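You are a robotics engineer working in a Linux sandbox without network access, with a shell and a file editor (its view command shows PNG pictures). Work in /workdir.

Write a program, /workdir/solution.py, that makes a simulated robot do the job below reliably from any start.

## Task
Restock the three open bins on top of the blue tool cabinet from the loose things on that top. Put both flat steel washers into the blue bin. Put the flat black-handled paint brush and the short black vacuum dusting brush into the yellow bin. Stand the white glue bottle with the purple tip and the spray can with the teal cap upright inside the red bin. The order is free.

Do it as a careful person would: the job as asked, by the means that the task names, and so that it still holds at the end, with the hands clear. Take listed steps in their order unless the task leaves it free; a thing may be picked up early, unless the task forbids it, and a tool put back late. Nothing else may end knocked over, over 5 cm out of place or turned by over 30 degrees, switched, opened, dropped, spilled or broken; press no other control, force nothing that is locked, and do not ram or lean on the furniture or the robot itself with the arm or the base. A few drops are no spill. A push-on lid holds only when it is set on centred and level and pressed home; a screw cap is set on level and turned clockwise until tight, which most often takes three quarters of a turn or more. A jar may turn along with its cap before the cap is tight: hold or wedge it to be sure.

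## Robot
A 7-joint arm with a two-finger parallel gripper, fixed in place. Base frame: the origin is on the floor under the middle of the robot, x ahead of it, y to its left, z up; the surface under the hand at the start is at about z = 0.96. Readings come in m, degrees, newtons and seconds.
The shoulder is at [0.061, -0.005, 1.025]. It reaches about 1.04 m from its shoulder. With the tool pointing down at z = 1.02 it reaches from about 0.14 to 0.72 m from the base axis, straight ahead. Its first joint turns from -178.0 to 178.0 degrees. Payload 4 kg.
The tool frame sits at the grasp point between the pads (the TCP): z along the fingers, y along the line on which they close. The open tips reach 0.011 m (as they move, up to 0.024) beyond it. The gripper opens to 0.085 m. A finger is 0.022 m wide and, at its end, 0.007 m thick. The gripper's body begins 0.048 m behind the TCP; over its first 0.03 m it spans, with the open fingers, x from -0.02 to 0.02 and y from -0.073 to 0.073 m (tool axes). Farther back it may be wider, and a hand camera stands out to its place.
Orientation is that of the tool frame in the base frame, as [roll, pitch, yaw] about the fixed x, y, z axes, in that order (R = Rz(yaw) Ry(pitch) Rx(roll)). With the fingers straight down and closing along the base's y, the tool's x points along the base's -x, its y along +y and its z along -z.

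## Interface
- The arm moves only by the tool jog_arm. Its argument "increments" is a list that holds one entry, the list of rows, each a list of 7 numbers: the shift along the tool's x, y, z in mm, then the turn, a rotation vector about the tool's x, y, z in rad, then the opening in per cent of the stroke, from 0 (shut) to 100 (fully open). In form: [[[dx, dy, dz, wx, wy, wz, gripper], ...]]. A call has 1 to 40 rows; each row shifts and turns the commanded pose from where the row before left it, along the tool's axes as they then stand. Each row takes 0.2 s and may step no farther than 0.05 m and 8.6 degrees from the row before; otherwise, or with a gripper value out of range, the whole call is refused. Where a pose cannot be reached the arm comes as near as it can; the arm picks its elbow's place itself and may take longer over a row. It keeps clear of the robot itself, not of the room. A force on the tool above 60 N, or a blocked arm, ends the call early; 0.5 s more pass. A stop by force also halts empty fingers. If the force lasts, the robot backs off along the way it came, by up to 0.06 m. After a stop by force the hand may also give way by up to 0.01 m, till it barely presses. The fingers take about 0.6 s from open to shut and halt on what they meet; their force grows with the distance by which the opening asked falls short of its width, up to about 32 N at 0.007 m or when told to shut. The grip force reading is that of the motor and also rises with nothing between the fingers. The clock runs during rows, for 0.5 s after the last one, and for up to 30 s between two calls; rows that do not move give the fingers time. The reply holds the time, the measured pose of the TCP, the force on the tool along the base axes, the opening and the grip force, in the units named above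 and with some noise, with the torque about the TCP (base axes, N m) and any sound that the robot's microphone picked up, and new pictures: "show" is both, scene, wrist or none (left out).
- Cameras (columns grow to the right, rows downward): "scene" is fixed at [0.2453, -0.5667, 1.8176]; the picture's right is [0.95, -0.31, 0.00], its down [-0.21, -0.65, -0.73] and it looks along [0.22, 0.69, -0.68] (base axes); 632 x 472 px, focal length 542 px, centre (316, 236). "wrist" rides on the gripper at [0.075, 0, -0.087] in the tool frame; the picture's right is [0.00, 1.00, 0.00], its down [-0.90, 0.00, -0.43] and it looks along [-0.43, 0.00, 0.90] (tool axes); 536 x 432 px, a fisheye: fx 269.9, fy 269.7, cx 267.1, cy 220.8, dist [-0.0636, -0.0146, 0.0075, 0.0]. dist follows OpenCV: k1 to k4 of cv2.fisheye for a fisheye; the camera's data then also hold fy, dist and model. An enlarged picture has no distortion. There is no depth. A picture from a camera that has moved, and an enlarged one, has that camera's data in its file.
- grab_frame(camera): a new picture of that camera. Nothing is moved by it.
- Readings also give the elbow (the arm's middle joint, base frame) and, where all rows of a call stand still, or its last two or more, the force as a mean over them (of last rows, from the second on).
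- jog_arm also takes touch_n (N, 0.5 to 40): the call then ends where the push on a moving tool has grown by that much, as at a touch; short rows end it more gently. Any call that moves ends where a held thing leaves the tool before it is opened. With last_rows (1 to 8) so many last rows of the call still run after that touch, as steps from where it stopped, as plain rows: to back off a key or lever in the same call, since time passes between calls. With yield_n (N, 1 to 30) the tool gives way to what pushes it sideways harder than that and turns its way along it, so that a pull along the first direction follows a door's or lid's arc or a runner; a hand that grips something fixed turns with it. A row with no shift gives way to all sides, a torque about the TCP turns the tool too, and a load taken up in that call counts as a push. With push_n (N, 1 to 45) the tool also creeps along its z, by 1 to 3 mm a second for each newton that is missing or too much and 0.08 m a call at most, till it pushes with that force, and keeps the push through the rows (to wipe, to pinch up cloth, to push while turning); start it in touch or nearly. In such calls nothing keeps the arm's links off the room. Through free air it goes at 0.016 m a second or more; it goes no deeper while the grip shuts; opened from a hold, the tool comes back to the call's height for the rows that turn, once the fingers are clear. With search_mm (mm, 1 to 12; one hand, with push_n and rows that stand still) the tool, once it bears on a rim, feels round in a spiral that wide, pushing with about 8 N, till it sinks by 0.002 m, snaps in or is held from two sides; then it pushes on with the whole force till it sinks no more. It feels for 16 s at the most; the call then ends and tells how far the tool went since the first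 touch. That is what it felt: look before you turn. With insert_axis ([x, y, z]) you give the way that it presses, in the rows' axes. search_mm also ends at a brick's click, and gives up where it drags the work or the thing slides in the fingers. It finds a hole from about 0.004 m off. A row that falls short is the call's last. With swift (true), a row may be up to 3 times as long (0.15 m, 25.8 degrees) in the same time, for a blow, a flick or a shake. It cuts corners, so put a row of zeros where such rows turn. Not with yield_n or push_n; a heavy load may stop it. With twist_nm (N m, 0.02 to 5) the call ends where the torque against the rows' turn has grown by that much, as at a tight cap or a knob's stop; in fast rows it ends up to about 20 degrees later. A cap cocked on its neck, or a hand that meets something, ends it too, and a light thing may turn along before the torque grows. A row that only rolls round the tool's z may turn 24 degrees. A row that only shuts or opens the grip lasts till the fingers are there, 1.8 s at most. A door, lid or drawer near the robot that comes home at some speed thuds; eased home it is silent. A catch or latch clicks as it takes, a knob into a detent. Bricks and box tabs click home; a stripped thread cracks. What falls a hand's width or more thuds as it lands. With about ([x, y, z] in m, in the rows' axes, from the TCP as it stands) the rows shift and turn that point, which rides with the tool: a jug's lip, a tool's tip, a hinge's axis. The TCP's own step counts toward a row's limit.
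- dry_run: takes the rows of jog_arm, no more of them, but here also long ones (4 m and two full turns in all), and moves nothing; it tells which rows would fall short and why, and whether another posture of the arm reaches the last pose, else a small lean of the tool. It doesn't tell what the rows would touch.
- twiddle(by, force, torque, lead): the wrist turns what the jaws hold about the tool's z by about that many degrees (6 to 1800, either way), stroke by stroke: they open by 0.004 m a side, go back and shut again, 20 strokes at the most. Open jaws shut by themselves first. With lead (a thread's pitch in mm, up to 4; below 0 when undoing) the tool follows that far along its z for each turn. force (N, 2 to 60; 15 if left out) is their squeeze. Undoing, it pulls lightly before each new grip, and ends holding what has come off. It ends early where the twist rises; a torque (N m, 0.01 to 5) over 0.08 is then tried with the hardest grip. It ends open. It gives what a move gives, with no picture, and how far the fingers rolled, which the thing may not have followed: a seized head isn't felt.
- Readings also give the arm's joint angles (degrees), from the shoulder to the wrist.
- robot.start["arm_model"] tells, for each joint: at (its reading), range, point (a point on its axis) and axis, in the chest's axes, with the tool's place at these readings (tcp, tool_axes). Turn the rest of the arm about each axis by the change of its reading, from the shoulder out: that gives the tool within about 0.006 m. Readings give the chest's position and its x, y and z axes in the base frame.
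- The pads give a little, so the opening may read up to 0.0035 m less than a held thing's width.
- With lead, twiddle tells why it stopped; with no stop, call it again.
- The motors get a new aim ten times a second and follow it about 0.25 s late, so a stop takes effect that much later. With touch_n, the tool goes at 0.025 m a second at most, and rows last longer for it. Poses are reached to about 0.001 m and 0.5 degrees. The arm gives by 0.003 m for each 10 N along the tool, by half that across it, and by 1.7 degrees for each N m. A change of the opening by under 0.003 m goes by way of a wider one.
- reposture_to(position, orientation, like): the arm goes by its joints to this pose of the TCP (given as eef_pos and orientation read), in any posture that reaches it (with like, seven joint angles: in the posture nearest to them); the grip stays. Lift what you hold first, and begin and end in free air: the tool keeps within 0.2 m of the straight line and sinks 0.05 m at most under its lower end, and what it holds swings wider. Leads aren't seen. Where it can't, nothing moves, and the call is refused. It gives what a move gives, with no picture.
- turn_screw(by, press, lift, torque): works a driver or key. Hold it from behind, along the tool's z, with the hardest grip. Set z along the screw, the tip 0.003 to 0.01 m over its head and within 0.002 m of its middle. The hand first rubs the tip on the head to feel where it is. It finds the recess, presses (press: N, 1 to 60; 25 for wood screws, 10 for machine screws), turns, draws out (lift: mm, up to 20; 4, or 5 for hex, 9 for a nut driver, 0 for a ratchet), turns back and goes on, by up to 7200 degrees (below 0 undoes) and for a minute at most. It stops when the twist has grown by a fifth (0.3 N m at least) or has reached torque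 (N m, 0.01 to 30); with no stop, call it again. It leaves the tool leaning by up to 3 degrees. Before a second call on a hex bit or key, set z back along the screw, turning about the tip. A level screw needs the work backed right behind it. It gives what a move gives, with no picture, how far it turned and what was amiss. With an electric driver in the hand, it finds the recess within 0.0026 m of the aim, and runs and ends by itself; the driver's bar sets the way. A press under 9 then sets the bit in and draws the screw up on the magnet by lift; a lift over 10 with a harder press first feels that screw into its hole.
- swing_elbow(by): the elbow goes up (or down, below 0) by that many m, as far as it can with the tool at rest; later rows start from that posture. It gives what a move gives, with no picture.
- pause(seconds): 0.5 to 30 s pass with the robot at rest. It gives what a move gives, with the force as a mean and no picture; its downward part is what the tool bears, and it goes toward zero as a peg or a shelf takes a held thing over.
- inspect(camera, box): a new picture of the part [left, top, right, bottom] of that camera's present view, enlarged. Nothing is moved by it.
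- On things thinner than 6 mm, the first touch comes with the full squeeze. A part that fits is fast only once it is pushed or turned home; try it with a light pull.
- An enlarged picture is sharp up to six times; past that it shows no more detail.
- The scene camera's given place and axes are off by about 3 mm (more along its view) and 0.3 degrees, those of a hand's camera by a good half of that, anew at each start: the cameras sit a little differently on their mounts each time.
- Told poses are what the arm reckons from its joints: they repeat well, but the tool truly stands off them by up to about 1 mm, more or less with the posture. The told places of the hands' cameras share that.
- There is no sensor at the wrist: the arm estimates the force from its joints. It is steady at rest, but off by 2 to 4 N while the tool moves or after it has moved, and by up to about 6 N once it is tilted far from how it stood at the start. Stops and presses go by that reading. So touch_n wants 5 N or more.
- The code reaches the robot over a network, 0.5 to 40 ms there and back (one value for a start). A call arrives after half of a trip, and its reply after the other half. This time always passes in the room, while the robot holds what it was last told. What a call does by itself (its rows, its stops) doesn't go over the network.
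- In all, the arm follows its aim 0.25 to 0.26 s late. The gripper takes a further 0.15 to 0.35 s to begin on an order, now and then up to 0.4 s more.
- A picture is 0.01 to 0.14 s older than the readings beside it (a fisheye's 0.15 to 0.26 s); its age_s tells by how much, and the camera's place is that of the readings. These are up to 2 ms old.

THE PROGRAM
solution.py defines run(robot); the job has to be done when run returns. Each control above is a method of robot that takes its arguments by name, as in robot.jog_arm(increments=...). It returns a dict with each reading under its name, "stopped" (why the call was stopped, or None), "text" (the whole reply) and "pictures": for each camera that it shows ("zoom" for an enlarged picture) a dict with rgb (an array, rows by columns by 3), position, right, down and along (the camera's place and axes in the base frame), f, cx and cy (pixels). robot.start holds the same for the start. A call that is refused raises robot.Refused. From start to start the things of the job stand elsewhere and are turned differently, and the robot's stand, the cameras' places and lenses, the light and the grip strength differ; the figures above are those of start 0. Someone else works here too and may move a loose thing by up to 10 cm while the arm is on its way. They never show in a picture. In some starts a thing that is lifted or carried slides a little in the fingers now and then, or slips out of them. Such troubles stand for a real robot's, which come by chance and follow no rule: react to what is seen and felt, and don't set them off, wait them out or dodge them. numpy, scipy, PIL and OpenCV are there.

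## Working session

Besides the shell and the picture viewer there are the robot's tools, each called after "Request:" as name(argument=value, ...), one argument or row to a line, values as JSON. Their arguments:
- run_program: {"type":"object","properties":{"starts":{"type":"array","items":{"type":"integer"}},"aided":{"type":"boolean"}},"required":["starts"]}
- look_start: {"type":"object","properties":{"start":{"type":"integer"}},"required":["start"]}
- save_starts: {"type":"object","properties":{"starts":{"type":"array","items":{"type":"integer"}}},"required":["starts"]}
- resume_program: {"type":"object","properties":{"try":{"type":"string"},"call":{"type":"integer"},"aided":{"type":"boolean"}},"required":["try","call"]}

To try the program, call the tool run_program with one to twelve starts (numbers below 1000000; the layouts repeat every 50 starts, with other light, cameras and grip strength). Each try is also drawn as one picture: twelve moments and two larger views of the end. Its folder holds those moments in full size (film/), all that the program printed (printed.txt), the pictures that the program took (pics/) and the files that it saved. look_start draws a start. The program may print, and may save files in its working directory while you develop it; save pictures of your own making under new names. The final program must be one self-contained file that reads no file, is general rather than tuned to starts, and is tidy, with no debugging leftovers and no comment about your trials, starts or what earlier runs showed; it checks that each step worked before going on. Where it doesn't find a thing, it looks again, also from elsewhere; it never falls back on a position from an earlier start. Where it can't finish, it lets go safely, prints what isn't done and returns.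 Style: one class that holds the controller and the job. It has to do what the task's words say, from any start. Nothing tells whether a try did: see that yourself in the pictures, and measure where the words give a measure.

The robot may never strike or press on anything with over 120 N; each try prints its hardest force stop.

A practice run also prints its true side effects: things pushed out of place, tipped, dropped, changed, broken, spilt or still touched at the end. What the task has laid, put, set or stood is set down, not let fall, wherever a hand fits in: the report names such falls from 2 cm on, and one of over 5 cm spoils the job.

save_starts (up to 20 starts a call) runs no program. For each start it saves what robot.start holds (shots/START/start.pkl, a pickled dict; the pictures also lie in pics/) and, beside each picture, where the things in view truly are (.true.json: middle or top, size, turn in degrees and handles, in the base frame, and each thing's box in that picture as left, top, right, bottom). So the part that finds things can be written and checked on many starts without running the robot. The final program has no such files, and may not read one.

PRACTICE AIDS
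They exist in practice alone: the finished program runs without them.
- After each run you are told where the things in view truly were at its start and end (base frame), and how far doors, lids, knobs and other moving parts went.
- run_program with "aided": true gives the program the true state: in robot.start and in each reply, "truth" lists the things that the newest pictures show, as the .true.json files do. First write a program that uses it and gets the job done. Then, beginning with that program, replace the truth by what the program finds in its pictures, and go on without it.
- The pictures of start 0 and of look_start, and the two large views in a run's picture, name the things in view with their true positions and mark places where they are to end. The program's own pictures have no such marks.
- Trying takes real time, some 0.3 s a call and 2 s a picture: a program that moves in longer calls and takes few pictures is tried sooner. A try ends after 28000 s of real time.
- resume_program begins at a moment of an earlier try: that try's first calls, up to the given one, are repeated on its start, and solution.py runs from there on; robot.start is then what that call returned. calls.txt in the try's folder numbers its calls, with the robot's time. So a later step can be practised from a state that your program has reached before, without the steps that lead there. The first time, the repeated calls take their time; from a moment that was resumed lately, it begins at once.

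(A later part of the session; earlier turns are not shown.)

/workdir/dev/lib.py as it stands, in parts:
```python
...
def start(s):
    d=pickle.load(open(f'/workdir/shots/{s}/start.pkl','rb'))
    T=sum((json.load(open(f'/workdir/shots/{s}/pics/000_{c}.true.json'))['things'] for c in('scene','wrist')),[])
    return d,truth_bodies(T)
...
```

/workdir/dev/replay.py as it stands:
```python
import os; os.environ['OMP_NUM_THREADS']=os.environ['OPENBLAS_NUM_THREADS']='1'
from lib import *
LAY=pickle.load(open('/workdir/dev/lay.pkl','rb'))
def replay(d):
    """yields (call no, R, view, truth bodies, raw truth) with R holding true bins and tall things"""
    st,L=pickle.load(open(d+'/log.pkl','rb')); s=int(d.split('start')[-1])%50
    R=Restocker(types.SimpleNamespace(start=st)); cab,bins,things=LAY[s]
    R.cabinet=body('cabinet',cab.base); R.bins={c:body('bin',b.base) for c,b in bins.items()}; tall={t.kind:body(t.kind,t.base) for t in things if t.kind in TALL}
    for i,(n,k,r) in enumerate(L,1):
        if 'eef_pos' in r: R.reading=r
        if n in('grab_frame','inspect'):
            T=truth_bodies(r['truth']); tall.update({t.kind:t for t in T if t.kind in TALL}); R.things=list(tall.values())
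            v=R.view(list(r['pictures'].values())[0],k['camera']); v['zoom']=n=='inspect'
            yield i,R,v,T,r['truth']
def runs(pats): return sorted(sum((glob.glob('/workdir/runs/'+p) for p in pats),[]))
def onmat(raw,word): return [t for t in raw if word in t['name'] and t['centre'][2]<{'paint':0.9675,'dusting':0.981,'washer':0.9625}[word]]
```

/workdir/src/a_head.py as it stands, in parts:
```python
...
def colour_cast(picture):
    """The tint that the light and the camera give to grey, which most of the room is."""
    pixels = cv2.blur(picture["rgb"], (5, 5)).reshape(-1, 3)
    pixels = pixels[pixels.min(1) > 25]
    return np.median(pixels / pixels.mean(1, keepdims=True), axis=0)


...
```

Request:
run_program(
  starts=[223,321,221,271,219,228,247,243],
  aided=true,
)

```text
start 223: the program ran to its end; ended at 332 s after 197 calls; force stops 0; side effects: none; picture: runs/041_start223/film.png
truly, at the start (base frame, m): washer middle [0.53, -0.002, 0.961], turned 111.0 degrees; parts bin middle [0.757, 0.08, 1.022], turned -90.0 degrees; washer middle [0.601, 0.064, 0.961], turned 49.0 degrees; black-handled paint brush middle [0.57, 0.174, 0.966], turned -158.0 degrees; parts bin middle [0.757, 0.3, 1.022], turned -90.0 degrees; black dusting brush attachment middle [0.558, 0.302, 0.979], turned -87.0 degrees; glue bottle middle [0.474, -0.082, 1.047], turned 76.0 degrees; parts bin top [0.754, -0.166, 0.964], turned 97.0 degrees; contact cleaner can middle [0.576, -0.139, 1.041], turned 170.0 degrees
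truly, at the end (base frame, m): washer middle [0.71, 0.068, 0.965], turned 148.0 degrees; parts bin middle [0.757, 0.08, 1.022], turned -90.0 degrees; washer middle [0.787, 0.062, 0.965], turned 10.0 degrees; black-handled paint brush middle [0.75, 0.297, 0.97], turned -85.0 degrees; parts bin middle [0.757, 0.3, 1.022], turned -90.0 degrees; black dusting brush attachment middle [0.716, 0.331, 0.983], turned -75.0 degrees; glue bottle middle [0.703, -0.155, 1.051], turned 48.0 degrees; parts bin top [0.754, -0.166, 0.964], turned 97.0 degrees; contact cleaner can middle [0.794, -0.16, 1.045], turned 136.0 degrees; lid middle [0.794, -0.16, 1.117], turned 136.0 degrees; top tool cabinet drawer middle [0.558, 0.08, 0.841], slid to 0.0 (shut 0.0, open 0.375); parts bin middle [0.754, -0.166, 1.022], turned 97.0 degrees
truly, parts that move: top tool cabinet drawer slides from 0 (shut) to 375 (open) mm: 0 at the start, 0 to 0 on the way, 0 at the end

start 321: the program ran to its end; ended at 395 s after 213 calls; force stops 0; side effects: none; picture: runs/041_start321/film.png
truly, at the start (base frame, m): washer middle [0.491, 0.168, 0.961], turned 51.0 degrees; parts bin middle [0.644, 0.007, 1.022], turned -95.0 degrees; washer middle [0.548, -0.165, 0.961], turned 53.0 degrees; black-handled paint brush middle [0.685, 0.129, 0.966], turned -89.0 degrees; parts bin middle [0.707, 0.25, 1.022], turned -90.0 degrees; black dusting brush attachment middle [0.508, 0.252, 0.979], turned -87.0 degrees; glue bottle middle [0.438, 0.052, 1.047], turned 83.0 degrees; contact cleaner can middle [0.488, -0.239, 1.041], turned -179.0 degrees; lid middle [0.488, -0.239, 1.113], turned -179.0 degrees
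truly, at the end (base frame, m): washer middle [0.599, -0.026, 0.965], turned -173.0 degrees; parts bin middle [0.644, 0.007, 1.022], turned -95.0 degrees; washer middle [0.676, -0.007, 0.965], turned 44.0 degrees; black-handled paint brush middle [0.699, 0.25, 0.97], turned -90.0 degrees; parts bin middle [0.707, 0.25, 1.022], turned -90.0 degrees; black dusting brush attachment middle [0.729, 0.25, 0.993], turned -49.0 degrees; glue bottle middle [0.653, -0.176, 1.051], turned 51.0 degrees; contact cleaner can middle [0.751, -0.189, 1.045], turned -134.0 degrees; lid middle [0.751, -0.189, 1.117], turned -134.0 degrees; toothbrush middle [0.705, 0.208, 0.972], turned 0.0 degrees; top tool cabinet drawer middle [0.508, 0.03, 0.841], slid to 0.0 (shut 0.0, open 0.375); parts bin middle [0.707, -0.19, 1.022], turned -90.0 degrees
truly, parts that move: top tool cabinet drawer slides from 0 (shut) to 375 (open) mm: 0 at the start, 0 to 0 on the way, 0 at the end; second tool cabinet drawer slides from 0 (shut) to 375 (open) mm: 0 at the start, 0 to 0 on the way, 0 at the end; third tool cabinet drawer slides from 0 (shut) to 375 (open) mm: 0 at the start, 0 to 0 on the way, 0 at the end

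start 221: the program ran to its end; ended at 385 s after 212 calls; force stops 0; side effects: none; picture: runs/041_start221/film.png
truly, at the start (base frame, m): washer middle [0.491, 0.168, 0.961], turned 52.0 degrees; parts bin middle [0.644, 0.007, 1.022], turned -95.0 degrees; washer middle [0.548, -0.165, 0.961], turned 53.0 degrees; black-handled paint brush middle [0.685, 0.129, 0.966], turned -89.0 degrees; parts bin middle [0.707, 0.25, 1.022], turned -90.0 degrees; black dusting brush attachment middle [0.508, 0.252, 0.979], turned -87.0 degrees; glue bottle middle [0.438, 0.052, 1.047], turned 83.0 degrees; parts bin top [0.707, -0.19, 0.964], turned -90.0 degrees; contact cleaner can middle [0.488, -0.239, 1.041], turned -179.0 degrees
truly, at the end (base frame, m): washer middle [0.603, 0.024, 0.965], turned 2.0 degrees; parts bin middle [0.644, 0.007, 1.022], turned -95.0 degrees; washer middle [0.672, 0.014, 0.965], turned 104.0 degrees; black-handled paint brush middle [0.694, 0.25, 0.97], turned -89.0 degrees; parts bin middle [0.706, 0.248, 1.022], turned -89.0 degrees; black dusting brush attachment middle [0.745, 0.251, 0.993], turned -50.0 degrees; glue bottle middle [0.652, -0.174, 1.051], turned 93.0 degrees; parts bin top [0.707, -0.19, 0.964], turned -90.0 degrees; contact cleaner can middle [0.755, -0.186, 1.045], turned -172.0 degrees; lid middle [0.755, -0.186, 1.117], turned -172.0 degrees; top tool cabinet drawer middle [0.508, 0.03, 0.841], slid to 0.0 (shut 0.0, open 0.375); parts bin middle [0.707, -0.19, 1.022], turned -90.0 degrees
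truly, parts that move: top tool cabinet drawer slides from 0 (shut) to 375 (open) mm: 0 at the start, 0 to 0 on the way, 0 at the end

start 271: the program ran to its end; ended at 392 s after 212 calls; force stops 0; side effects: none; picture: runs/041_start271/film.png
truly, at the start (base frame, m): washer middle [0.491, 0.168, 0.961], turned 52.0 degrees; parts bin middle [0.644, 0.007, 1.022], turned -95.0 degrees; washer middle [0.548, -0.165, 0.961], turned 53.0 degrees; black-handled paint brush middle [0.685, 0.129, 0.966], turned -89.0 degrees; parts bin middle [0.707, 0.25, 1.022], turned -90.0 degrees; black dusting brush attachment middle [0.508, 0.252, 0.979], turned -87.0 degrees; glue bottle middle [0.438, 0.052, 1.047], turned 83.0 degrees; contact cleaner can middle [0.488, -0.239, 1.041], turned -179.0 degrees; lid middle [0.488, -0.239, 1.113], turned -179.0 degrees
truly, at the end (base frame, m): washer middle [0.613, 0.038, 0.965], turned -124.0 degrees; parts bin middle [0.644, 0.007, 1.022], turned -95.0 degrees; washer middle [0.673, 0.03, 0.965], turned -80.0 degrees; black-handled paint brush middle [0.693, 0.269, 0.97], turned -74.0 degrees; parts bin middle [0.707, 0.25, 1.022], turned -90.0 degrees; black dusting brush attachment middle [0.712, 0.245, 0.989], turned -40.0 degrees; glue bottle middle [0.649, -0.178, 1.051], turned 134.0 degrees; parts bin top [0.707, -0.19, 0.964], turned -90.0 degrees; contact cleaner can middle [0.753, -0.184, 1.045], turned 156.0 degrees; lid middle [0.753, -0.184, 1.117], turned 156.0 degrees; toothbrush middle [0.705, 0.208, 0.972], turned 0.0 degrees; top tool cabinet drawer middle [0.508, 0.03, 0.841], slid to 0.0 (shut 0.0, open 0.375); parts bin middle [0.707, -0.19, 1.022], turned -90.0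 degrees
truly, parts that move: top tool cabinet drawer slides from 0 (shut) to 375 (open) mm: 0 at the start, 0 to 0 on the way, 0 at the end

start 219: the program ran to its end; ended at 448 s after 289 calls; force stops 0; side effects: none; picture: runs/041_start219/film.png
truly, at the start (base frame, m): washer middle [0.562, -0.036, 0.961], turned -125.0 degrees; parts bin middle [0.657, 0.08, 1.022], turned -90.0 degrees; washer middle [0.452, 0.148, 0.961], turned -131.0 degrees; black-handled paint brush middle [0.531, 0.2, 0.966], turned -90.0 degrees; parts bin middle [0.657, 0.3, 1.022], turned -90.0 degrees; black dusting brush attachment middle [0.458, 0.302, 0.979], turned -87.0 degrees; glue bottle middle [0.459, -0.053, 1.047], turned -125.0 degrees; parts bin top [0.657, -0.14, 0.964], turned -90.0 degrees; contact cleaner can middle [0.481, -0.164, 1.041], turned -153.0 degrees; lid middle [0.481, -0.164, 1.113], turned -153.0 degrees; top tool cabinet drawer middle [0.458, 0.08, 0.841], slid to 0.0 (shut 0.0, open 0.375)
truly, at the end (base frame, m): washer middle [0.625, 0.111, 0.965], turned -40.0 degrees; parts bin middle [0.658, 0.08, 1.022], turned -90.0 degrees; washer middle [0.715, 0.093, 0.965], turned -31.0 degrees; black-handled paint brush middle [0.658, 0.299, 0.97], turned -89.0 degrees; parts bin middle [0.657, 0.3, 1.022], turned -90.0 degrees; black dusting brush attachment middle [0.645, 0.318, 0.995], turned -46.0 degrees; glue bottle middle [0.6, -0.126, 1.051], turned -161.0 degrees; parts bin top [0.657, -0.14, 0.964], turned -90.0 degrees; contact cleaner can middle [0.7, -0.138, 1.045], turned -153.0 degrees; lid middle [0.7, -0.138, 1.117], turned -153.0 degrees; top tool cabinet drawer middle [0.458, 0.08, 0.841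], slid to 0.0 (shut 0.0, open 0.375); parts bin middle [0.657, -0.14, 1.022], turned -90.0 degrees
truly, parts that move: top tool cabinet drawer slides from 0 (shut) to 375 (open) mm: 0 at the start, 0 to 0 on the way, 0 at the end; second tool cabinet drawer slides from 0 (shut) to 375 (open) mm: 0 at the start, 0 to 0 on the way, 0 at the end; third tool cabinet drawer slides from 0 (shut) to 375 (open) mm: 0 at the start, 0 to 0 on the way, 0 at the end
Looking again: the glue bottle slipped out of the fingers.
Looking again: the washer slipped out of the fingers.

start 228: the program ran to its end; ended at 375 s after 243 calls; force stops 0; side effects: none; picture: runs/041_start228/film.png
truly, at the start (base frame, m): washer middle [0.431, -0.132, 0.961], turned 174.0 degrees; parts bin middle [0.581, -0.006, 1.022], turned 94.0 degrees; washer middle [0.397, -0.147, 0.961], turned 119.0 degrees; black-handled paint brush middle [0.531, 0.15, 0.966], turned -90.0 degrees; parts bin middle [0.657, 0.25, 1.022], turned -90.0 degrees; black dusting brush attachment middle [0.458, 0.252, 0.979], turned -87.0 degrees; glue bottle middle [0.491, -0.216, 1.047], turned 85.0 degrees; parts bin top [0.657, -0.19, 0.964], turned -90.0 degrees; contact cleaner can middle [0.382, -0.23, 1.041], turned 149.0 degrees; lid middle [0.382, -0.23, 1.113], turned 149.0 degrees; parts bin middle [0.657, -0.19, 1.022], turned -90.0 degrees
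truly, at the end (base frame, m): washer middle [0.619, -0.016, 0.965], turned 150.0 degrees; parts bin middle [0.581, -0.006, 1.022], turned 94.0 degrees; washer middle [0.546, -0.015, 0.965], turned 105.0 degrees; black-handled paint brush middle [0.652, 0.25, 0.97], turned -90.0 degrees; parts bin middle [0.657, 0.25, 1.022], turned -90.0 degrees; black dusting brush attachment middle [0.644, 0.269, 0.994], turned -50.0 degrees; glue bottle middle [0.603, -0.177, 1.051], turned 159.0 degrees; parts bin top [0.657, -0.19, 0.964], turned -90.0 degrees; contact cleaner can middle [0.705, -0.191, 1.045], turned 160.0 degrees; lid middle [0.705, -0.191, 1.117], turned 160.0 degrees; toothbrush middle [0.655, 0.208, 0.972], turned 0.0 degrees; top tool cabinet drawer middle [0.458, 0.03, 0.841], slid to 0.0 (shut 0.0, open 0.375); parts bin middle [0.657, -0.19, 1.022], turned -90.0 degrees
truly, parts that move: top tool cabinet drawer slides from 0 (shut) to 375 (open) mm: 0 at the start, 0 to 0 on the way, 0 at the end
Looking again: the paint brush slipped out of the fingers.

start 247: the program ran to its end; ended at 422 s after 259 calls; force stops 0; side effects: none; picture: runs/041_start247/film.png
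truly, at the start (base frame, m): washer middle [0.519, 0.035, 0.961], turned 66.0 degrees; parts bin middle [0.757, 0.03, 1.022], turned -90.0 degrees; washer middle [0.487, 0.085, 0.961], turned -123.0 degrees; black-handled paint brush middle [0.581, 0.041, 0.966], turned 174.0 degrees; parts bin middle [0.757, 0.25, 1.022], turned -90.0 degrees; black dusting brush attachment middle [0.558, 0.252, 0.979], turned -87.0 degrees; glue bottle middle [0.475, -0.061, 1.047], turned -102.0 degrees; parts bin top [0.715, -0.197, 0.964], turned -72.0 degrees; contact cleaner can middle [0.493, -0.231, 1.041], turned 159.0 degrees
truly, at the end (base frame, m): washer middle [0.785, 0.018, 0.965], turned 143.0 degrees; parts bin middle [0.758, 0.031, 1.022], turned -90.0 degrees; washer middle [0.735, 0.055, 0.965], turned -51.0 degrees; black-handled paint brush middle [0.751, 0.25, 0.97], turned 90.0 degrees; parts bin middle [0.757, 0.25, 1.022], turned -90.0 degrees; black dusting brush attachment middle [0.777, 0.269, 0.992], turned -56.0 degrees; glue bottle middle [0.662, -0.198, 1.051], turned -165.0 degrees; parts bin top [0.715, -0.197, 0.964], turned -72.0 degrees; contact cleaner can middle [0.762, -0.187, 1.045], turned 167.0 degrees; lid middle [0.762, -0.187, 1.117], turned 167.0 degrees; parts bin middle [0.715, -0.197, 1.022], turned -72.0 degrees; top tool cabinet drawer middle [0.558, 0.03, 0.841], slid to 0.0 (shut 0.0, open 0.375)
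truly, parts that move: top tool cabinet drawer slides from 0 (shut) to 375 (open) mm: 0 at the start, 0 to 0 on the way, 0 at the end; second tool cabinet drawer slides from 0 (shut) to 375 (open) mm: 0 at the start, 0 to 0 on the way, 0 at the end; third tool cabinet drawer slides from 0 (shut) to 375 (open) mm: 0 at the start, 0 to 0 on the way, 0 at the end
Looking again: the washer slipped out of the fingers.

start 243: the program ran to its end; ended at 401 s after 249 calls; force stops 0; side effects: none; picture: runs/041_start243/film.png
truly, at the start (base frame, m): washer middle [0.506, 0.02, 0.961], turned 72.0 degrees; parts bin middle [0.661, -0.054, 1.022], turned -82.0 degrees; washer middle [0.48, -0.094, 0.961], turned 123.0 degrees; black-handled paint brush middle [0.55, 0.082, 0.966], turned -96.0 degrees; parts bin middle [0.707, 0.2, 1.022], turned -90.0 degrees; black dusting brush attachment middle [0.508, 0.202, 0.979], turned -87.0 degrees; glue bottle middle [0.425, -0.09, 1.047], turned 125.0 degrees; parts bin top [0.639, -0.266, 0.964], turned -84.0 degrees; contact cleaner can middle [0.439, -0.269, 1.041], turned 172.0 degrees; lid middle [0.439, -0.269, 1.113], turned 172.0 degrees; parts bin middle [0.639, -0.266, 1.022], turned -84.0 degrees
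truly, at the end (base frame, m): washer middle [0.633, -0.092, 0.965], turned -108.0 degrees; parts bin middle [0.661, -0.054, 1.022], turned -82.0 degrees; washer middle [0.693, -0.083, 0.965], turned -169.0 degrees; black-handled paint brush middle [0.694, 0.209, 0.97], turned -67.0 degrees; parts bin middle [0.707, 0.2, 1.022], turned -90.0 degrees; black dusting brush attachment middle [0.666, 0.212, 0.987], turned -67.0 degrees; glue bottle middle [0.588, -0.255, 1.051], turned 100.0 degrees; parts bin top [0.639, -0.266, 0.964], turned -84.0 degrees; contact cleaner can middle [0.684, -0.258, 1.045], turned 172.0 degrees; lid middle [0.684, -0.258, 1.117], turned 172.0 degrees; parts bin middle [0.639, -0.266, 1.022], turned -84.0 degrees; top tool cabinet drawer middle [0.508, -0.02, 0.841], slid to 0.0 (shut 0.0, open 0.375)
truly, parts that move: top tool cabinet drawer slides from 0 (shut) to 375 (open) mm: 0 at the start, 0 to 0 on the way, 0 at the end
Looking again: the paint brush slipped out of the fingers.
```

```bash
cd /workdir; python3 - <<'E'
import glob,re
rows=[]
for d in sorted(glob.glob('runs/03[1237]_*')+glob.glob('runs/04[01]_*')):
    kind=None;cur=None
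    for line in open(d+'/notes.txt'):
        m=re.search(r'\] plan (.*?) \[(.*?)\] (.*)',line)
        if m: kind=m[1]; P=[float(x) for x in m[2].split(',')]; cur=None
        m=re.match(r'#(\d+) jog_arm (\d+) .* t ([\d.]+) \[(.*?)\].* w ([\d.]+) ([\d.]+) q',line)
        if not m or kind!='paint brush': continue
        w,f,t=float(m[5]),float(m[6]),float(m[3]); z=float(m[4].split(',')[2])
        if cur is None and 0.007<w<0.023 and f>10: cur=[t,f,w]
        elif cur and ('left the tool' in line or w>0.0235):
            rows.append((P[1],P[3],cur[2],cur[1],'X %.0fs z%.2f'%(t-cur[0],z) if 'left the tool' in line and w<0.01 else 'ok',d[5:8]+d[-4:])); kind=None
print(len(rows))
for r in sorted(rows):
    if r[4]!='ok': print(r)
import numpy as np
ok=np.array([r[:4] for r in rows if r[4]=='ok']); print(np.percentile(ok,[0,10,50,90,100],axis=0).round(3))
E
python3 dev/ev.py '041_*' 2>&1 | cut -c1-200 | head -30
```

```text
59
(0.005, -0.028, 0.018, 34.8, 'X 5s z1.12', '041t228')
(0.203, -0.019, 0.0181, 21.0, 'X 5s z1.16', '041t243')
(0.208, -0.021, 0.018, 24.6, 'X 6s z1.16', '037t208')
(0.33, -0.026, 0.018, 44.2, 'X 2s z1.02', '040t224')
(0.332, -0.024, 0.018, 20.0, 'X 13s z1.02', '033t192')
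[[-1.310e-01 -4.700e-02  1.800e-02  1.980e+01]
 [ 5.100e-02 -3.500e-02  1.800e-02  2.125e+01]
 [ 3.080e-01 -2.300e-02  1.800e-02  2.955e+01]
 [ 3.920e-01 -1.300e-02  1.800e-02  4.094e+01]
 [ 5.980e-01  0.000e+00  1.800e-02  4.420e+01]]
== 041_start219 grip 26: #71 glue fell [-11, -54, -30] tilt 1>0 d190 w0; #196 heard: thud; #196 washer fell [1, -3, -145] tilt 9>0 d42 w24
== 041_start221 grip 24: #139 paint slid [7, 3, -22] tilt 0>0 d39 w28
== 041_start223 grip 29: 
== 041_start228 grip 35: #102 heard: thud; #102 paint fell [-6, 0, -29] tilt 0>0 d127 w0
== 041_start243 grip 21: #103 heard: thud; #103 paint fell [2, 9, -29] tilt 0>0 d186 w0; #174 paint slid [2, 1, -15] tilt 0>0 d52 w28; #176 paint slid [0, 0, -5] tilt 0>0 d49 w28; #180 dust moved [-14
== 041_start247 grip 34: #150 paint slid [7, 0, -20] tilt 0>0 d42 w28; #203 heard: thud; #203 washer fell [5, 0, -147] tilt 13>0 d27 w22
== 041_start271 grip 20: #71 glue slid [-6, 0, 13] tilt 0>0 d93 w29; #138 paint slid [4, -2, -21] tilt 0>0 d37 w28
== 041_start321 grip 21: #139 paint slid [5, 2, -22] tilt 0>0 d37 w28
```

Request:
save_starts(
  starts=[1000,1001,1002,1003,1004,1005,1006,1007,1008,1009,1010,1011,1012,1013,1014,1015,1016,1017,1018,1019],
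)

```text
shots/1000: start.pkl, pics/000_scene.true.json, pics/000_wrist.true.json
shots/1001: start.pkl, pics/000_scene.true.json, pics/000_wrist.true.json
shots/1002: start.pkl, pics/000_scene.true.json, pics/000_wrist.true.json
shots/1003: start.pkl, pics/000_scene.true.json, pics/000_wrist.true.json
shots/1004: start.pkl, pics/000_scene.true.json, pics/000_wrist.true.json
shots/1005: start.pkl, pics/000_scene.true.json, pics/000_wrist.true.json
shots/1006: start.pkl, pics/000_scene.true.json, pics/000_wrist.true.json
shots/1007: start.pkl, pics/000_scene.true.json, pics/000_wrist.true.json
shots/1008: start.pkl, pics/000_scene.true.json, pics/000_wrist.true.json
shots/1009: start.pkl, pics/000_scene.true.json, pics/000_wrist.true.json
shots/1010: start.pkl, pics/000_scene.true.json, pics/000_wrist.true.json
shots/1011: start.pkl, pics/000_scene.true.json, pics/000_wrist.true.json
shots/1012: start.pkl, pics/000_scene.true.json, pics/000_wrist.true.json
shots/1013: start.pkl, pics/000_scene.true.json, pics/000_wrist.true.json
shots/1014: start.pkl, pics/000_scene.true.json, pics/000_wrist.true.json
shots/1015: start.pkl, pics/000_scene.true.json, pics/000_wrist.true.json
shots/1016: start.pkl, pics/000_scene.true.json, pics/000_wrist.true.json
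shots/1017: start.pkl, pics/000_scene.true.json, pics/000_wrist.true.json
shots/1018: start.pkl, pics/000_scene.true.json, pics/000_wrist.true.json
shots/1019: start.pkl, pics/000_scene.true.json, pics/000_wrist.true.json
```

```bash
cd /workdir; ls shots | wc -l; df -h . | tail -1
```

```text
70
/dev/vda        252G   23G   59G  28% /
```

Request:
save_starts(
  starts=[1020,1021,1022,1023,1024,1025,1026,1027,1028,1029,1030,1031,1032,1033,1034,1035,1036,1037,1038,1039],
)

```text
shots/1020: start.pkl, pics/000_scene.true.json, pics/000_wrist.true.json
shots/1021: start.pkl, pics/000_scene.true.json, pics/000_wrist.true.json
shots/1022: start.pkl, pics/000_scene.true.json, pics/000_wrist.true.json
shots/1023: start.pkl, pics/000_scene.true.json, pics/000_wrist.true.json
shots/1024: start.pkl, pics/000_scene.true.json, pics/000_wrist.true.json
shots/1025: start.pkl, pics/000_scene.true.json, pics/000_wrist.true.json
shots/1026: start.pkl, pics/000_scene.true.json, pics/000_wrist.true.json
shots/1027: start.pkl, pics/000_scene.true.json, pics/000_wrist.true.json
shots/1028: start.pkl, pics/000_scene.true.json, pics/000_wrist.true.json
shots/1029: start.pkl, pics/000_scene.true.json, pics/000_wrist.true.json
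shots/1030: start.pkl, pics/000_scene.true.json, pics/000_wrist.true.json
shots/1031: start.pkl, pics/000_scene.true.json, pics/000_wrist.true.json
shots/1032: start.pkl, pics/000_scene.true.json, pics/000_wrist.true.json
shots/1033: start.pkl, pics/000_scene.true.json, pics/000_wrist.true.json
shots/1034: start.pkl, pics/000_scene.true.json, pics/000_wrist.true.json
shots/1035: start.pkl, pics/000_scene.true.json, pics/000_wrist.true.json
shots/1036: start.pkl, pics/000_scene.true.json, pics/000_wrist.true.json
shots/1037: start.pkl, pics/000_scene.true.json, pics/000_wrist.true.json
shots/1038: start.pkl, pics/000_scene.true.json, pics/000_wrist.true.json
shots/1039: start.pkl, pics/000_scene.true.json, pics/000_wrist.true.json
```

Request:
save_starts(
  starts=[1040,1041,1042,1043,1044,1045,1046,1047,1048,1049,1050,1051,1052,1053,1054,1055,1056,1057,1058,1059],
)

```text
shots/1040: start.pkl, pics/000_scene.true.json, pics/000_wrist.true.json
shots/1041: start.pkl, pics/000_scene.true.json, pics/000_wrist.true.json
shots/1042: start.pkl, pics/000_scene.true.json, pics/000_wrist.true.json
shots/1043: start.pkl, pics/000_scene.true.json, pics/000_wrist.true.json
shots/1044: start.pkl, pics/000_scene.true.json, pics/000_wrist.true.json
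shots/1045: start.pkl, pics/000_scene.true.json, pics/000_wrist.true.json
shots/1046: start.pkl, pics/000_scene.true.json, pics/000_wrist.true.json
shots/1047: start.pkl, pics/000_scene.true.json, pics/000_wrist.true.json
shots/1048: start.pkl, pics/000_scene.true.json, pics/000_wrist.true.json
shots/1049: start.pkl, pics/000_scene.true.json, pics/000_wrist.true.json
shots/1050: start.pkl, pics/000_scene.true.json, pics/000_wrist.true.json
shots/1051: start.pkl, pics/000_scene.true.json, pics/000_wrist.true.json
shots/1052: start.pkl, pics/000_scene.true.json, pics/000_wrist.true.json
shots/1053: start.pkl, pics/000_scene.true.json, pics/000_wrist.true.json
shots/1054: start.pkl, pics/000_scene.true.json, pics/000_wrist.true.json
shots/1055: start.pkl, pics/000_scene.true.json, pics/000_wrist.true.json
shots/1056: start.pkl, pics/000_scene.true.json, pics/000_wrist.true.json
shots/1057: start.pkl, pics/000_scene.true.json, pics/000_wrist.true.json
shots/1058: start.pkl, pics/000_scene.true.json, pics/000_wrist.true.json
shots/1059: start.pkl, pics/000_scene.true.json, pics/000_wrist.true.json
```

Request:
save_starts(
  starts=[1060,1061,1062,1063,1064,1065,1066,1067,1068,1069,1070,1071,1072,1073,1074,1075,1076,1077,1078,1079],
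)

```text
shots/1060: start.pkl, pics/000_scene.true.json, pics/000_wrist.true.json
shots/1061: start.pkl, pics/000_scene.true.json, pics/000_wrist.true.json
shots/1062: start.pkl, pics/000_scene.true.json, pics/000_wrist.true.json
shots/1063: start.pkl, pics/000_scene.true.json, pics/000_wrist.true.json
shots/1064: start.pkl, pics/000_scene.true.json, pics/000_wrist.true.json
shots/1065: start.pkl, pics/000_scene.true.json, pics/000_wrist.true.json
shots/1066: start.pkl, pics/000_scene.true.json, pics/000_wrist.true.json
shots/1067: start.pkl, pics/000_scene.true.json, pics/000_wrist.true.json
shots/1068: start.pkl, pics/000_scene.true.json, pics/000_wrist.true.json
shots/1069: start.pkl, pics/000_scene.true.json, pics/000_wrist.true.json
shots/1070: start.pkl, pics/000_scene.true.json, pics/000_wrist.true.json
shots/1071: start.pkl, pics/000_scene.true.json, pics/000_wrist.true.json
shots/1072: start.pkl, pics/000_scene.true.json, pics/000_wrist.true.json
shots/1073: start.pkl, pics/000_scene.true.json, pics/000_wrist.true.json
shots/1074: start.pkl, pics/000_scene.true.json, pics/000_wrist.true.json
shots/1075: start.pkl, pics/000_scene.true.json, pics/000_wrist.true.json
shots/1076: start.pkl, pics/000_scene.true.json, pics/000_wrist.true.json
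shots/1077: start.pkl, pics/000_scene.true.json, pics/000_wrist.true.json
shots/1078: start.pkl, pics/000_scene.true.json, pics/000_wrist.true.json
shots/1079: start.pkl, pics/000_scene.true.json, pics/000_wrist.true.json
```

Request:
save_starts(
  starts=[1080,1081,1082,1083,1084,1085,1086,1087,1088,1089,1090,1091,1092,1093,1094,1095,1096,1097,1098,1099],
)

```text
shots/1080: start.pkl, pics/000_scene.true.json, pics/000_wrist.true.json
shots/1081: start.pkl, pics/000_scene.true.json, pics/000_wrist.true.json
shots/1082: start.pkl, pics/000_scene.true.json, pics/000_wrist.true.json
shots/1083: start.pkl, pics/000_scene.true.json, pics/000_wrist.true.json
shots/1084: start.pkl, pics/000_scene.true.json, pics/000_wrist.true.json
shots/1085: start.pkl, pics/000_scene.true.json, pics/000_wrist.true.json
shots/1086: start.pkl, pics/000_scene.true.json, pics/000_wrist.true.json
shots/1087: start.pkl, pics/000_scene.true.json, pics/000_wrist.true.json
shots/1088: start.pkl, pics/000_scene.true.json, pics/000_wrist.true.json
shots/1089: start.pkl, pics/000_scene.true.json, pics/000_wrist.true.json
shots/1090: start.pkl, pics/000_scene.true.json, pics/000_wrist.true.json
shots/1091: start.pkl, pics/000_scene.true.json, pics/000_wrist.true.json
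shots/1092: start.pkl, pics/000_scene.true.json, pics/000_wrist.true.json
shots/1093: start.pkl, pics/000_scene.true.json, pics/000_wrist.true.json
shots/1094: start.pkl, pics/000_scene.true.json, pics/000_wrist.true.json
shots/1095: start.pkl, pics/000_scene.true.json, pics/000_wrist.true.json
shots/1096: start.pkl, pics/000_scene.true.json, pics/000_wrist.true.json
shots/1097: start.pkl, pics/000_scene.true.json, pics/000_wrist.true.json
shots/1098: start.pkl, pics/000_scene.true.json, pics/000_wrist.true.json
shots/1099: start.pkl, pics/000_scene.true.json, pics/000_wrist.true.json
```

```bash
cd /workdir; cat > dev/extreme.py <<'E'
from replay import *
def stats(st):
    o=[]
    for c in ('wrist','scene'):
        p=st['pictures'][c]; k=colour_cast(p); g=p['rgb'].mean(2).astype(np.float32)
        m=np.zeros(g.shape,np.uint8); cv2.circle(m,(g.shape[1]//2,g.shape[0]//2),210,1,-1); m=m>0
        hp=np.abs(g-cv2.GaussianBlur(g,(0,0),1.5)); e1=np.hypot(*np.gradient(cv2.GaussianBlur(g,(0,0),0.5))); e2=np.hypot(*np.gradient(cv2.GaussianBlur(g,(0,0),2.5)))
        level=np.median(g[-45:-5,220:310]) if c=='wrist' else np.median(g)
        o+=[k[0]/k[2],k[1],level,np.percentile(g[m],92),np.median(hp[m]),np.percentile(e1[m],99.5)/np.percentile(e2[m],99.5)]
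    return o
S={s:stats(pickle.load(open(f'/workdir/shots/{s}/start.pkl','rb'))) for s in [*range(50),*range(1000,1100)]}
Rn={d[-3:]:stats(pickle.load(open(d+'/log.pkl','rb'))[0]) for d in runs(['03[1237]_*','041_*'])}
A=np.array(list(S.values())); K=list(S); B=np.array(list(Rn.values()))
for j,n in enumerate([c+n for c in 'ws' for n in (' R/B',' G',' level',' p92',' noise',' sharp')]):
    o=np.argsort(A[:,j]); f=lambda i:f"{K[i]}:{A[i,j]:.3g}"
    print(n,'low',*map(f,o[:4]),'| high',*map(f,o[-4:]),f'| tried {B[:,j].min():.3g}..{B[:,j].max():.3g}')
E
python3 dev/extreme.py
```

```text
w R/B low 1020:0.864 1022:0.969 5:0.974 1088:0.985 | high 1030:1.26 1059:1.26 1008:1.27 4:1.41 | tried 1.01..1.4
w G low 4:0.939 1074:0.968 1061:0.971 1008:0.971 | high 39:1.01 14:1.01 1082:1.01 1088:1.02 | tried 0.966..1.02
w level low 1034:23 36:24 1038:24.3 45:24.8 | high 8:53 1074:54 1019:57 1093:58 | tried 23.7..54.7
w p92 low 1038:99.3 34:116 1034:117 1097:120 | high 1019:202 1068:204 39:205 1093:206 | tried 111..202
w noise low 1000:0.825 1050:0.859 1026:0.865 1028:0.913 | high 1047:2.37 1001:2.43 42:2.51 1067:2.57 | tried 1.09..2.26
w sharp low 30:1.97 1016:1.98 19:2.01 47:2.06 | high 3:3.37 1073:3.39 1069:3.41 1092:3.48 | tried 2.08..3.48
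s R/B low 27:0.979 1087:0.983 1099:0.992 1017:1.01 | high 1014:1.21 39:1.21 1031:1.26 21:1.28 | tried 1.01..1.25
s G low 1031:0.975 1086:0.979 1042:0.98 15:0.984 | high 1026:1.01 1039:1.02 2:1.02 1096:1.02 | tried 0.984..1.02
s level low 17:79.3 1082:88.3 1052:89.5 1025:90.3 | high 1042:161 1072:163 40:165 30:179 | tried 85.3..149
s p92 low 17:137 1052:143 21:144 1082:145 | high 1029:213 30:218 1072:221 1056:228 | tried 134..215
s noise low 37:0.708 1000:0.805 1055:0.818 18:0.838 | high 1096:2.26 1086:2.27 1010:2.32 38:2.36 | tried 0.79..2.21
s sharp low 1024:2.37 1013:2.4 35:2.41 13:2.43 | high 42:4.58 2:4.68 29:4.84 1054:4.99 | tried 2.21..4.95
```

Request:
run_program(
  starts=[1020,4,1038,1034,1093,1067,1016,30,17],
  aided=true,
)

```text
start 1020: the program ran to its end; ended at 339 s after 207 calls; force stops 0; side effects: none; picture: runs/047_start1020/film.png
truly, at the start (base frame, m): washer middle [0.545, 0.012, 0.961], turned -40.0 degrees; parts bin middle [0.707, 0.03, 1.022], turned -90.0 degrees; washer middle [0.424, -0.087, 0.961], turned 85.0 degrees; black-handled paint brush middle [0.581, 0.15, 0.966], turned -90.0 degrees; parts bin middle [0.707, 0.25, 1.022], turned -90.0 degrees; black dusting brush attachment middle [0.508, 0.252, 0.979], turned -87.0 degrees; glue bottle middle [0.436, 0.086, 1.047], turned -115.0 degrees; contact cleaner can middle [0.486, -0.047, 1.041], turned 170.0 degrees; lid middle [0.486, -0.047, 1.113], turned 170.0 degrees
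truly, at the end (base frame, m): washer middle [0.736, 0.019, 0.965], turned -68.0 degrees; parts bin middle [0.707, 0.03, 1.022], turned -90.0 degrees; washer middle [0.652, 0.026, 0.965], turned 49.0 degrees; black-handled paint brush middle [0.715, 0.248, 0.97], turned -88.0 degrees; parts bin middle [0.707, 0.25, 1.022], turned -90.0 degrees; black dusting brush attachment middle [0.72, 0.28, 0.987], turned -82.0 degrees; glue bottle middle [0.647, -0.136, 1.051], turned -94.0 degrees; contact cleaner can middle [0.744, -0.168, 1.045], turned -164.0 degrees; lid middle [0.744, -0.168, 1.117], turned -164.0 degrees; parts bin middle [0.698, -0.158, 1.022], turned 80.0 degrees; toothbrush middle [0.705, 0.208, 0.972], turned 0.0 degrees; top tool cabinet drawer middle [0.508, 0.03, 0.841], slid to 0.0 (shut 0.0, open 0.375)
truly, parts that move: top tool cabinet drawer slides from 0 (shut) to 375 (open) mm: 0 at the start, 0 to 0 on the way, 0 at the end; second tool cabinet drawer slides from 0 (shut) to 375 (open) mm: 0 at the start, 0 to 0 on the way, 0 at the end; third tool cabinet drawer slides from 0 (shut) to 375 (open) mm: 0 at the start, 0 to 0 on the way, 0 at the end

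start 4: the program ran to its end; ended at 442 s after 264 calls; force stops 0; side effects: none; picture: runs/047_start4/film.png
truly, at the start (base frame, m): washer middle [0.631, -0.08, 0.961], turned 148.0 degrees; parts bin middle [0.707, 0.03, 1.022], turned -90.0 degrees; washer middle [0.407, -0.076, 0.961], turned -69.0 degrees; black-handled paint brush middle [0.581, 0.15, 0.966], turned -90.0 degrees; parts bin middle [0.707, 0.25, 1.022], turned -90.0 degrees; black dusting brush attachment middle [0.508, 0.252, 0.979], turned -87.0 degrees; glue bottle middle [0.513, -0.102, 1.047], turned 66.0 degrees; parts bin top [0.715, -0.217, 0.964], turned 94.0 degrees; contact cleaner can middle [0.442, -0.217, 1.041], turned 21.0 degrees; lid middle [0.442, -0.217, 1.113], turned 21.0 degrees
truly, at the end (base frame, m): washer middle [0.737, 0.058, 0.965], turned 139.0 degrees; parts bin middle [0.707, 0.03, 1.022], turned -90.0 degrees; washer middle [0.684, 0.031, 0.965], turned -103.0 degrees; black-handled paint brush middle [0.7, 0.27, 0.97], turned -86.0 degrees; parts bin middle [0.707, 0.25, 1.022], turned -90.0 degrees; black dusting brush attachment middle [0.733, 0.255, 0.992], turned -46.0 degrees; glue bottle middle [0.663, -0.205, 1.051], turned 101.0 degrees; parts bin top [0.715, -0.217, 0.964], turned 94.0 degrees; contact cleaner can middle [0.762, -0.213, 1.045], turned 25.0 degrees; lid middle [0.762, -0.213, 1.117], turned 25.0 degrees; top tool cabinet drawer middle [0.508, 0.03, 0.841], slid to 0.0 (shut 0.0, open 0.375)
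truly, parts that move: top tool cabinet drawer slides from 0 (shut) to 375 (open) mm: 0 at the start, 0 to 0 on the way, 0 at the end; second tool cabinet drawer slides from 0 (shut) to 375 (open) mm: 0 at the start, 0 to 0 on the way, 0 at the end
Looking again: the spray can slid in the fingers.

start 1038: the program ran to its end; ended at 384 s after 220 calls; force stops 0; side effects: none; picture: runs/047_start1038/film.png
truly, at the start (base frame, m): washer middle [0.417, 0.288, 0.961], turned -28.0 degrees; parts bin middle [0.707, 0.03, 1.022], turned -90.0 degrees; washer middle [0.469, -0.034, 0.961], turned 78.0 degrees; black-handled paint brush middle [0.517, 0.103, 0.966], turned -180.0 degrees; parts bin middle [0.707, 0.25, 1.022], turned -90.0 degrees; black dusting brush attachment middle [0.508, 0.252, 0.979], turned -87.0 degrees; glue bottle middle [0.456, -0.146, 1.047], turned -142.0 degrees; parts bin top [0.651, -0.18, 0.964], turned 107.0 degrees; contact cleaner can middle [0.467, -0.23, 1.041], turned -90.0 degrees
truly, at the end (base frame, m): washer middle [0.649, 0.023, 0.965], turned -63.0 degrees; parts bin middle [0.707, 0.03, 1.022], turned -90.0 degrees; washer middle [0.738, 0.04, 0.965], turned 111.0 degrees; black-handled paint brush middle [0.717, 0.274, 0.97], turned 75.0 degrees; parts bin middle [0.707, 0.25, 1.022], turned -90.0 degrees; black dusting brush attachment middle [0.699, 0.253, 0.993], turned -50.0 degrees; glue bottle middle [0.598, -0.18, 1.051], turned -162.0 degrees; parts bin top [0.651, -0.18, 0.964], turned 107.0 degrees; contact cleaner can middle [0.697, -0.17, 1.045], turned -136.0 degrees; lid middle [0.697, -0.17, 1.117], turned -136.0 degrees; parts bin middle [0.651, -0.18, 1.022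], turned 107.0 degrees; top tool cabinet drawer middle [0.508, 0.03, 0.841], slid to 0.0 (shut 0.0, open 0.375)
truly, parts that move: top tool cabinet drawer slides from 0 (shut) to 375 (open) mm: 0 at the start, 0 to 0 on the way, 0 at the end

start 1034: the program ran to its end; ended at 358 s after 236 calls; force stops 0; side effects: none; picture: runs/047_start1034/film.png
truly, at the start (base frame, m): washer middle [0.531, 0.092, 0.961], turned 89.0 degrees; parts bin middle [0.757, 0.03, 1.022], turned -90.0 degrees; washer middle [0.546, 0.057, 0.961], turned -15.0 degrees; black-handled paint brush middle [0.631, 0.15, 0.966], turned -90.0 degrees; parts bin middle [0.757, 0.25, 1.022], turned -90.0 degrees; black dusting brush attachment middle [0.558, 0.252, 0.979], turned -87.0 degrees; glue bottle middle [0.573, -0.1, 1.047], turned 140.0 degrees; contact cleaner can middle [0.61, -0.21, 1.041], turned 114.0 degrees
truly, at the end (base frame, m): washer middle [0.717, 0.043, 0.965], turned 76.0 degrees; parts bin middle [0.758, 0.03, 1.022], turned -90.0 degrees; washer middle [0.788, 0.019, 0.965], turned 34.0 degrees; black-handled paint brush middle [0.756, 0.251, 0.97], turned -89.0 degrees; parts bin middle [0.757, 0.25, 1.022], turned -90.0 degrees; black dusting brush attachment middle [0.73, 0.271, 0.991], turned -59.0 degrees; glue bottle middle [0.735, -0.126, 1.051], turned 127.0 degrees; parts bin top [0.749, -0.183, 0.964], turned 177.0 degrees; contact cleaner can middle [0.752, -0.225, 1.045], turned 86.0 degrees; lid middle [0.752, -0.225, 1.117], turned 86.0 degrees; parts bin middle [0.749, -0.183, 1.022], turned 177.0 degrees; top tool cabinet drawer middle [0.558, 0.03, 0.841], slid to 0.0 (shut 0.0, open 0.375)
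truly, parts that move: top tool cabinet drawer slides from 0 (shut) to 375 (open) mm: 0 at the start, 0 to 0 on the way, 0 at the end; second tool cabinet drawer slides from 0 (shut) to 375 (open) mm: 0 at the start, 0 to 0 on the way, 0 at the end; third tool cabinet drawer slides from 0 (shut) to 375 (open) mm: 0 at the start, 0 to 0 on the way, 0 at the end
Looking again: the washer slipped out of the fingers.

start 1093: the program ran to its end; ended at 355 s after 219 calls; force stops 0; side effects: none; picture: runs/047_start1093/film.png
truly, at the start (base frame, m): washer middle [0.506, 0.02, 0.961], turned 72.0 degrees; parts bin middle [0.661, -0.054, 1.022], turned -82.0 degrees; washer middle [0.48, -0.094, 0.961], turned 123.0 degrees; black-handled paint brush middle [0.55, 0.082, 0.966], turned -96.0 degrees; parts bin middle [0.707, 0.2, 1.022], turned -90.0 degrees; black dusting brush attachment middle [0.508, 0.202, 0.979], turned -87.0 degrees; glue bottle middle [0.425, -0.09, 1.047], turned 125.0 degrees; parts bin top [0.639, -0.266, 0.964], turned -84.0 degrees; contact cleaner can middle [0.439, -0.269, 1.041], turned 172.0 degrees; lid middle [0.439, -0.269, 1.113], turned 172.0 degrees; parts bin middle [0.639, -0.266, 1.022], turned -84.0 degrees
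truly, at the end (base frame, m): washer middle [0.695, -0.079, 0.965], turned -6.0 degrees; parts bin middle [0.661, -0.054, 1.022], turned -82.0 degrees; washer middle [0.61, -0.057, 0.965], turned 157.0 degrees; black-handled paint brush middle [0.687, 0.212, 0.97], turned -68.0 degrees; parts bin middle [0.707, 0.2, 1.022], turned -90.0 degrees; black dusting brush attachment middle [0.69, 0.204, 0.994], turned -49.0 degrees; glue bottle middle [0.584, -0.255, 1.051], turned 65.0 degrees; parts bin top [0.639, -0.266, 0.964], turned -84.0 degrees; contact cleaner can middle [0.688, -0.26, 1.045], turned -117.0 degrees; lid middle [0.688, -0.26, 1.117], turned -117.0 degrees; parts bin middle [0.639, -0.266, 1.022], turned -84.0 degrees; top tool cabinet drawer middle [0.508, -0.02, 0.841], slid to 0.0 (shut 0.0, open 0.375)
truly, parts that move: top tool cabinet drawer slides from 0 (shut) to 375 (open) mm: 0 at the start, 0 to 0 on the way, 0 at the end; second tool cabinet drawer slides from 0 (shut) to 375 (open) mm: 0 at the start, 0 to 0 on the way, 0 at the end; third tool cabinet drawer slides from 0 (shut) to 375 (open) mm: 0 at the start, 0 to 0 on the way, 0 at the end

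start 1067: the program ran to its end; ended at 345 s after 201 calls; force stops 0; side effects: none; picture: runs/047_start1067/film.png
truly, at the start (base frame, m): washer middle [0.446, -0.037, 0.961], turned -160.0 degrees; parts bin middle [0.707, 0.08, 1.022], turned -90.0 degrees; washer middle [0.432, -0.097, 0.961], turned -124.0 degrees; black-handled paint brush middle [0.422, 0.171, 0.966], turned -174.0 degrees; parts bin middle [0.707, 0.3, 1.022], turned -90.0 degrees; black dusting brush attachment middle [0.508, 0.302, 0.979], turned -87.0 degrees; glue bottle middle [0.541, 0.091, 1.047], turned 77.0 degrees; parts bin top [0.672, -0.123, 0.964], turned 105.0 degrees; contact cleaner can middle [0.437, -0.208, 1.041], turned 59.0 degrees
truly, at the end (base frame, m): washer middle [0.665, 0.085, 0.965], turned -138.0 degrees; parts bin middle [0.707, 0.08, 1.022], turned -90.0 degrees; washer middle [0.743, 0.091, 0.965], turned -65.0 degrees; black-handled paint brush middle [0.69, 0.316, 0.97], turned -70.0 degrees; parts bin middle [0.706, 0.302, 1.022], turned -90.0 degrees; black dusting brush attachment middle [0.725, 0.306, 0.992], turned -45.0 degrees; glue bottle middle [0.621, -0.124, 1.051], turned 59.0 degrees; parts bin top [0.672, -0.123, 0.964], turned 105.0 degrees; contact cleaner can middle [0.719, -0.116, 1.045], turned 122.0 degrees; lid middle [0.719, -0.116, 1.117], turned 122.0 degrees; parts bin middle [0.672, -0.123, 1.022], turned 105.0 degrees; top tool cabinet drawer middle [0.508, 0.08, 0.841], slid to 0.0 (shut 0.0, open 0.375)
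truly, parts that move: top tool cabinet drawer slides from 0 (shut) to 375 (open) mm: 0 at the start, 0 to 0 on the way, 0 at the end; second tool cabinet drawer slides from 0 (shut) to 375 (open) mm: 0 at the start, 0 to 0 on the way, 0 at the end

start 1016: the program ran to its end; ended at 335 s after 197 calls; force stops 0; side effects: none; picture: runs/047_start1016/film.png
truly, at the start (base frame, m): washer middle [0.39, 0.111, 0.961], turned -123.0 degrees; parts bin middle [0.657, 0.08, 1.022], turned -90.0 degrees; washer middle [0.383, 0.238, 0.961], turned -70.0 degrees; black-handled paint brush middle [0.471, 0.17, 0.966], turned 173.0 degrees; parts bin middle [0.657, 0.3, 1.022], turned -90.0 degrees; black dusting brush attachment middle [0.458, 0.302, 0.979], turned -87.0 degrees; glue bottle middle [0.425, -0.034, 1.047], turned 12.0 degrees; parts bin top [0.627, -0.138, 0.964], turned 84.0 degrees; contact cleaner can middle [0.396, -0.194, 1.041], turned -21.0 degrees; lid middle [0.396, -0.194, 1.113], turned -21.0 degrees; parts bin middle [0.627, -0.138, 1.022], turned 84.0 degrees
truly, at the end (base frame, m): washer middle [0.688, 0.07, 0.965], turned -119.0 degrees; parts bin middle [0.657, 0.08, 1.022], turned -90.0 degrees; washer middle [0.613, 0.079, 0.965], turned -118.0 degrees; black-handled paint brush middle [0.654, 0.301, 0.97], turned 90.0 degrees; parts bin middle [0.657, 0.3, 1.022], turned -90.0 degrees; black dusting brush attachment middle [0.68, 0.318, 0.993], turned -53.0 degrees; glue bottle middle [0.579, -0.117, 1.051], turned 52.0 degrees; contact cleaner can middle [0.675, -0.137, 1.045], turned 46.0 degrees; lid middle [0.675, -0.137, 1.117], turned 46.0 degrees; parts bin middle [0.627, -0.138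, 1.022], turned 84.0 degrees; top tool cabinet drawer middle [0.458, 0.08, 0.841], slid to 0.0 (shut 0.0, open 0.375); toothbrush middle [0.655, 0.258, 0.972], turned 0.0 degrees
truly, parts that move: top tool cabinet drawer slides from 0 (shut) to 375 (open) mm: 0 at the start, 0 to 0 on the way, 0 at the end; second tool cabinet drawer slides from 0 (shut) to 375 (open) mm: 0 at the start, 0 to 0 on the way, 0 at the end; third tool cabinet drawer slides from 0 (shut) to 375 (open) mm: 0 at the start, 0 to 0 on the way, 0 at the end

start 30: the program ran to its end; ended at 397 s after 257 calls; force stops 0; side effects: none; picture: runs/047_start30/film.png
truly, at the start (base frame, m): washer middle [0.522, 0.08, 0.961], turned -9.0 degrees; parts bin middle [0.707, 0.03, 1.022], turned -90.0 degrees; washer middle [0.448, 0.019, 0.961], turned 59.0 degrees; black-handled paint brush middle [0.581, 0.15, 0.966], turned -90.0 degrees; parts bin middle [0.707, 0.25, 1.022], turned -90.0 degrees; black dusting brush attachment middle [0.508, 0.252, 0.979], turned -87.0 degrees; glue bottle middle [0.514, -0.14, 1.047], turned 56.0 degrees; contact cleaner can middle [0.438, -0.251, 1.041], turned 161.0 degrees; lid middle [0.438, -0.251, 1.113], turned 161.0 degrees; parts bin middle [0.716, -0.162, 1.022], turned 86.0 degrees
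truly, at the end (base frame, m): washer middle [0.673, 0.0, 0.965], turned -160.0 degrees; parts bin middle [0.71, 0.029, 1.022], turned -90.0 degrees; washer middle [0.734, 0.015, 0.965], turned -23.0 degrees; black-handled paint brush middle [0.712, 0.264, 0.97], turned -72.0 degrees; parts bin middle [0.707, 0.25, 1.022], turned -90.0 degrees; black dusting brush attachment middle [0.691, 0.273, 0.99], turned -67.0 degrees; glue bottle middle [0.664, -0.145, 1.051], turned 20.0 degrees; contact cleaner can middle [0.765, -0.164, 1.045], turned -132.0 degrees; lid middle [0.765, -0.164, 1.117], turned -132.0 degrees; parts bin middle [0.716, -0.162, 1.022], turned 86.0 degrees; top tool cabinet drawer middle [0.508, 0.03, 0.841], slid to 0.0 (shut 0.0, open 0.375)
truly, parts that move: top tool cabinet drawer slides from 0 (shut) to 375 (open) mm: 0 at the start, 0 to 0 on the way, 0 at the end; second tool cabinet drawer slides from 0 (shut) to 375 (open) mm: 0 at the start, 0 to 0 on the way, 0 at the end; third tool cabinet drawer slides from 0 (shut) to 375 (open) mm: 0 at the start, 0 to 0 on the way, 0 at the end
Looking again: the washer slipped out of the fingers.

start 17: the program ran to its end; ended at 363 s after 213 calls; force stops 0; side effects: none; picture: runs/047_start17/film.png
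truly, at the start (base frame, m): washer middle [0.446, -0.037, 0.961], turned -160.0 degrees; parts bin middle [0.707, 0.08, 1.022], turned -90.0 degrees; washer middle [0.432, -0.097, 0.961], turned -124.0 degrees; black-handled paint brush middle [0.422, 0.171, 0.966], turned -174.0 degrees; parts bin middle [0.707, 0.3, 1.022], turned -90.0 degrees; black dusting brush attachment middle [0.508, 0.302, 0.979], turned -87.0 degrees; glue bottle middle [0.541, 0.091, 1.047], turned 77.0 degrees; parts bin top [0.672, -0.123, 0.964], turned 105.0 degrees; contact cleaner can middle [0.437, -0.208, 1.041], turned 59.0 degrees; lid middle [0.437, -0.208, 1.113], turned 59.0 degrees
truly, at the end (base frame, m): washer middle [0.672, 0.08, 0.965], turned -156.0 degrees; parts bin middle [0.707, 0.08, 1.022], turned -90.0 degrees; washer middle [0.736, 0.114, 0.965], turned -30.0 degrees; black-handled paint brush middle [0.701, 0.325, 0.97], turned -88.0 degrees; parts bin middle [0.707, 0.299, 1.022], turned -90.0 degrees; black dusting brush attachment middle [0.695, 0.304, 0.994], turned -48.0 degrees; glue bottle middle [0.62, -0.122, 1.051], turned 39.0 degrees; parts bin top [0.672, -0.123, 0.964], turned 105.0 degrees; contact cleaner can middle [0.716, -0.113, 1.045], turned 141.0 degrees; lid middle [0.716, -0.113, 1.117], turned 141.0 degrees; parts bin middle [0.672, -0.123, 1.022], turned 105.0 degrees; top tool cabinet drawer middle [0.508, 0.08, 0.841], slid to 0.0 (shut 0.0, open 0.375)
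truly, parts that move: top tool cabinet drawer slides from 0 (shut) to 375 (open) mm: 0 at the start, 0 to 0 on the way, 0 at the end
```

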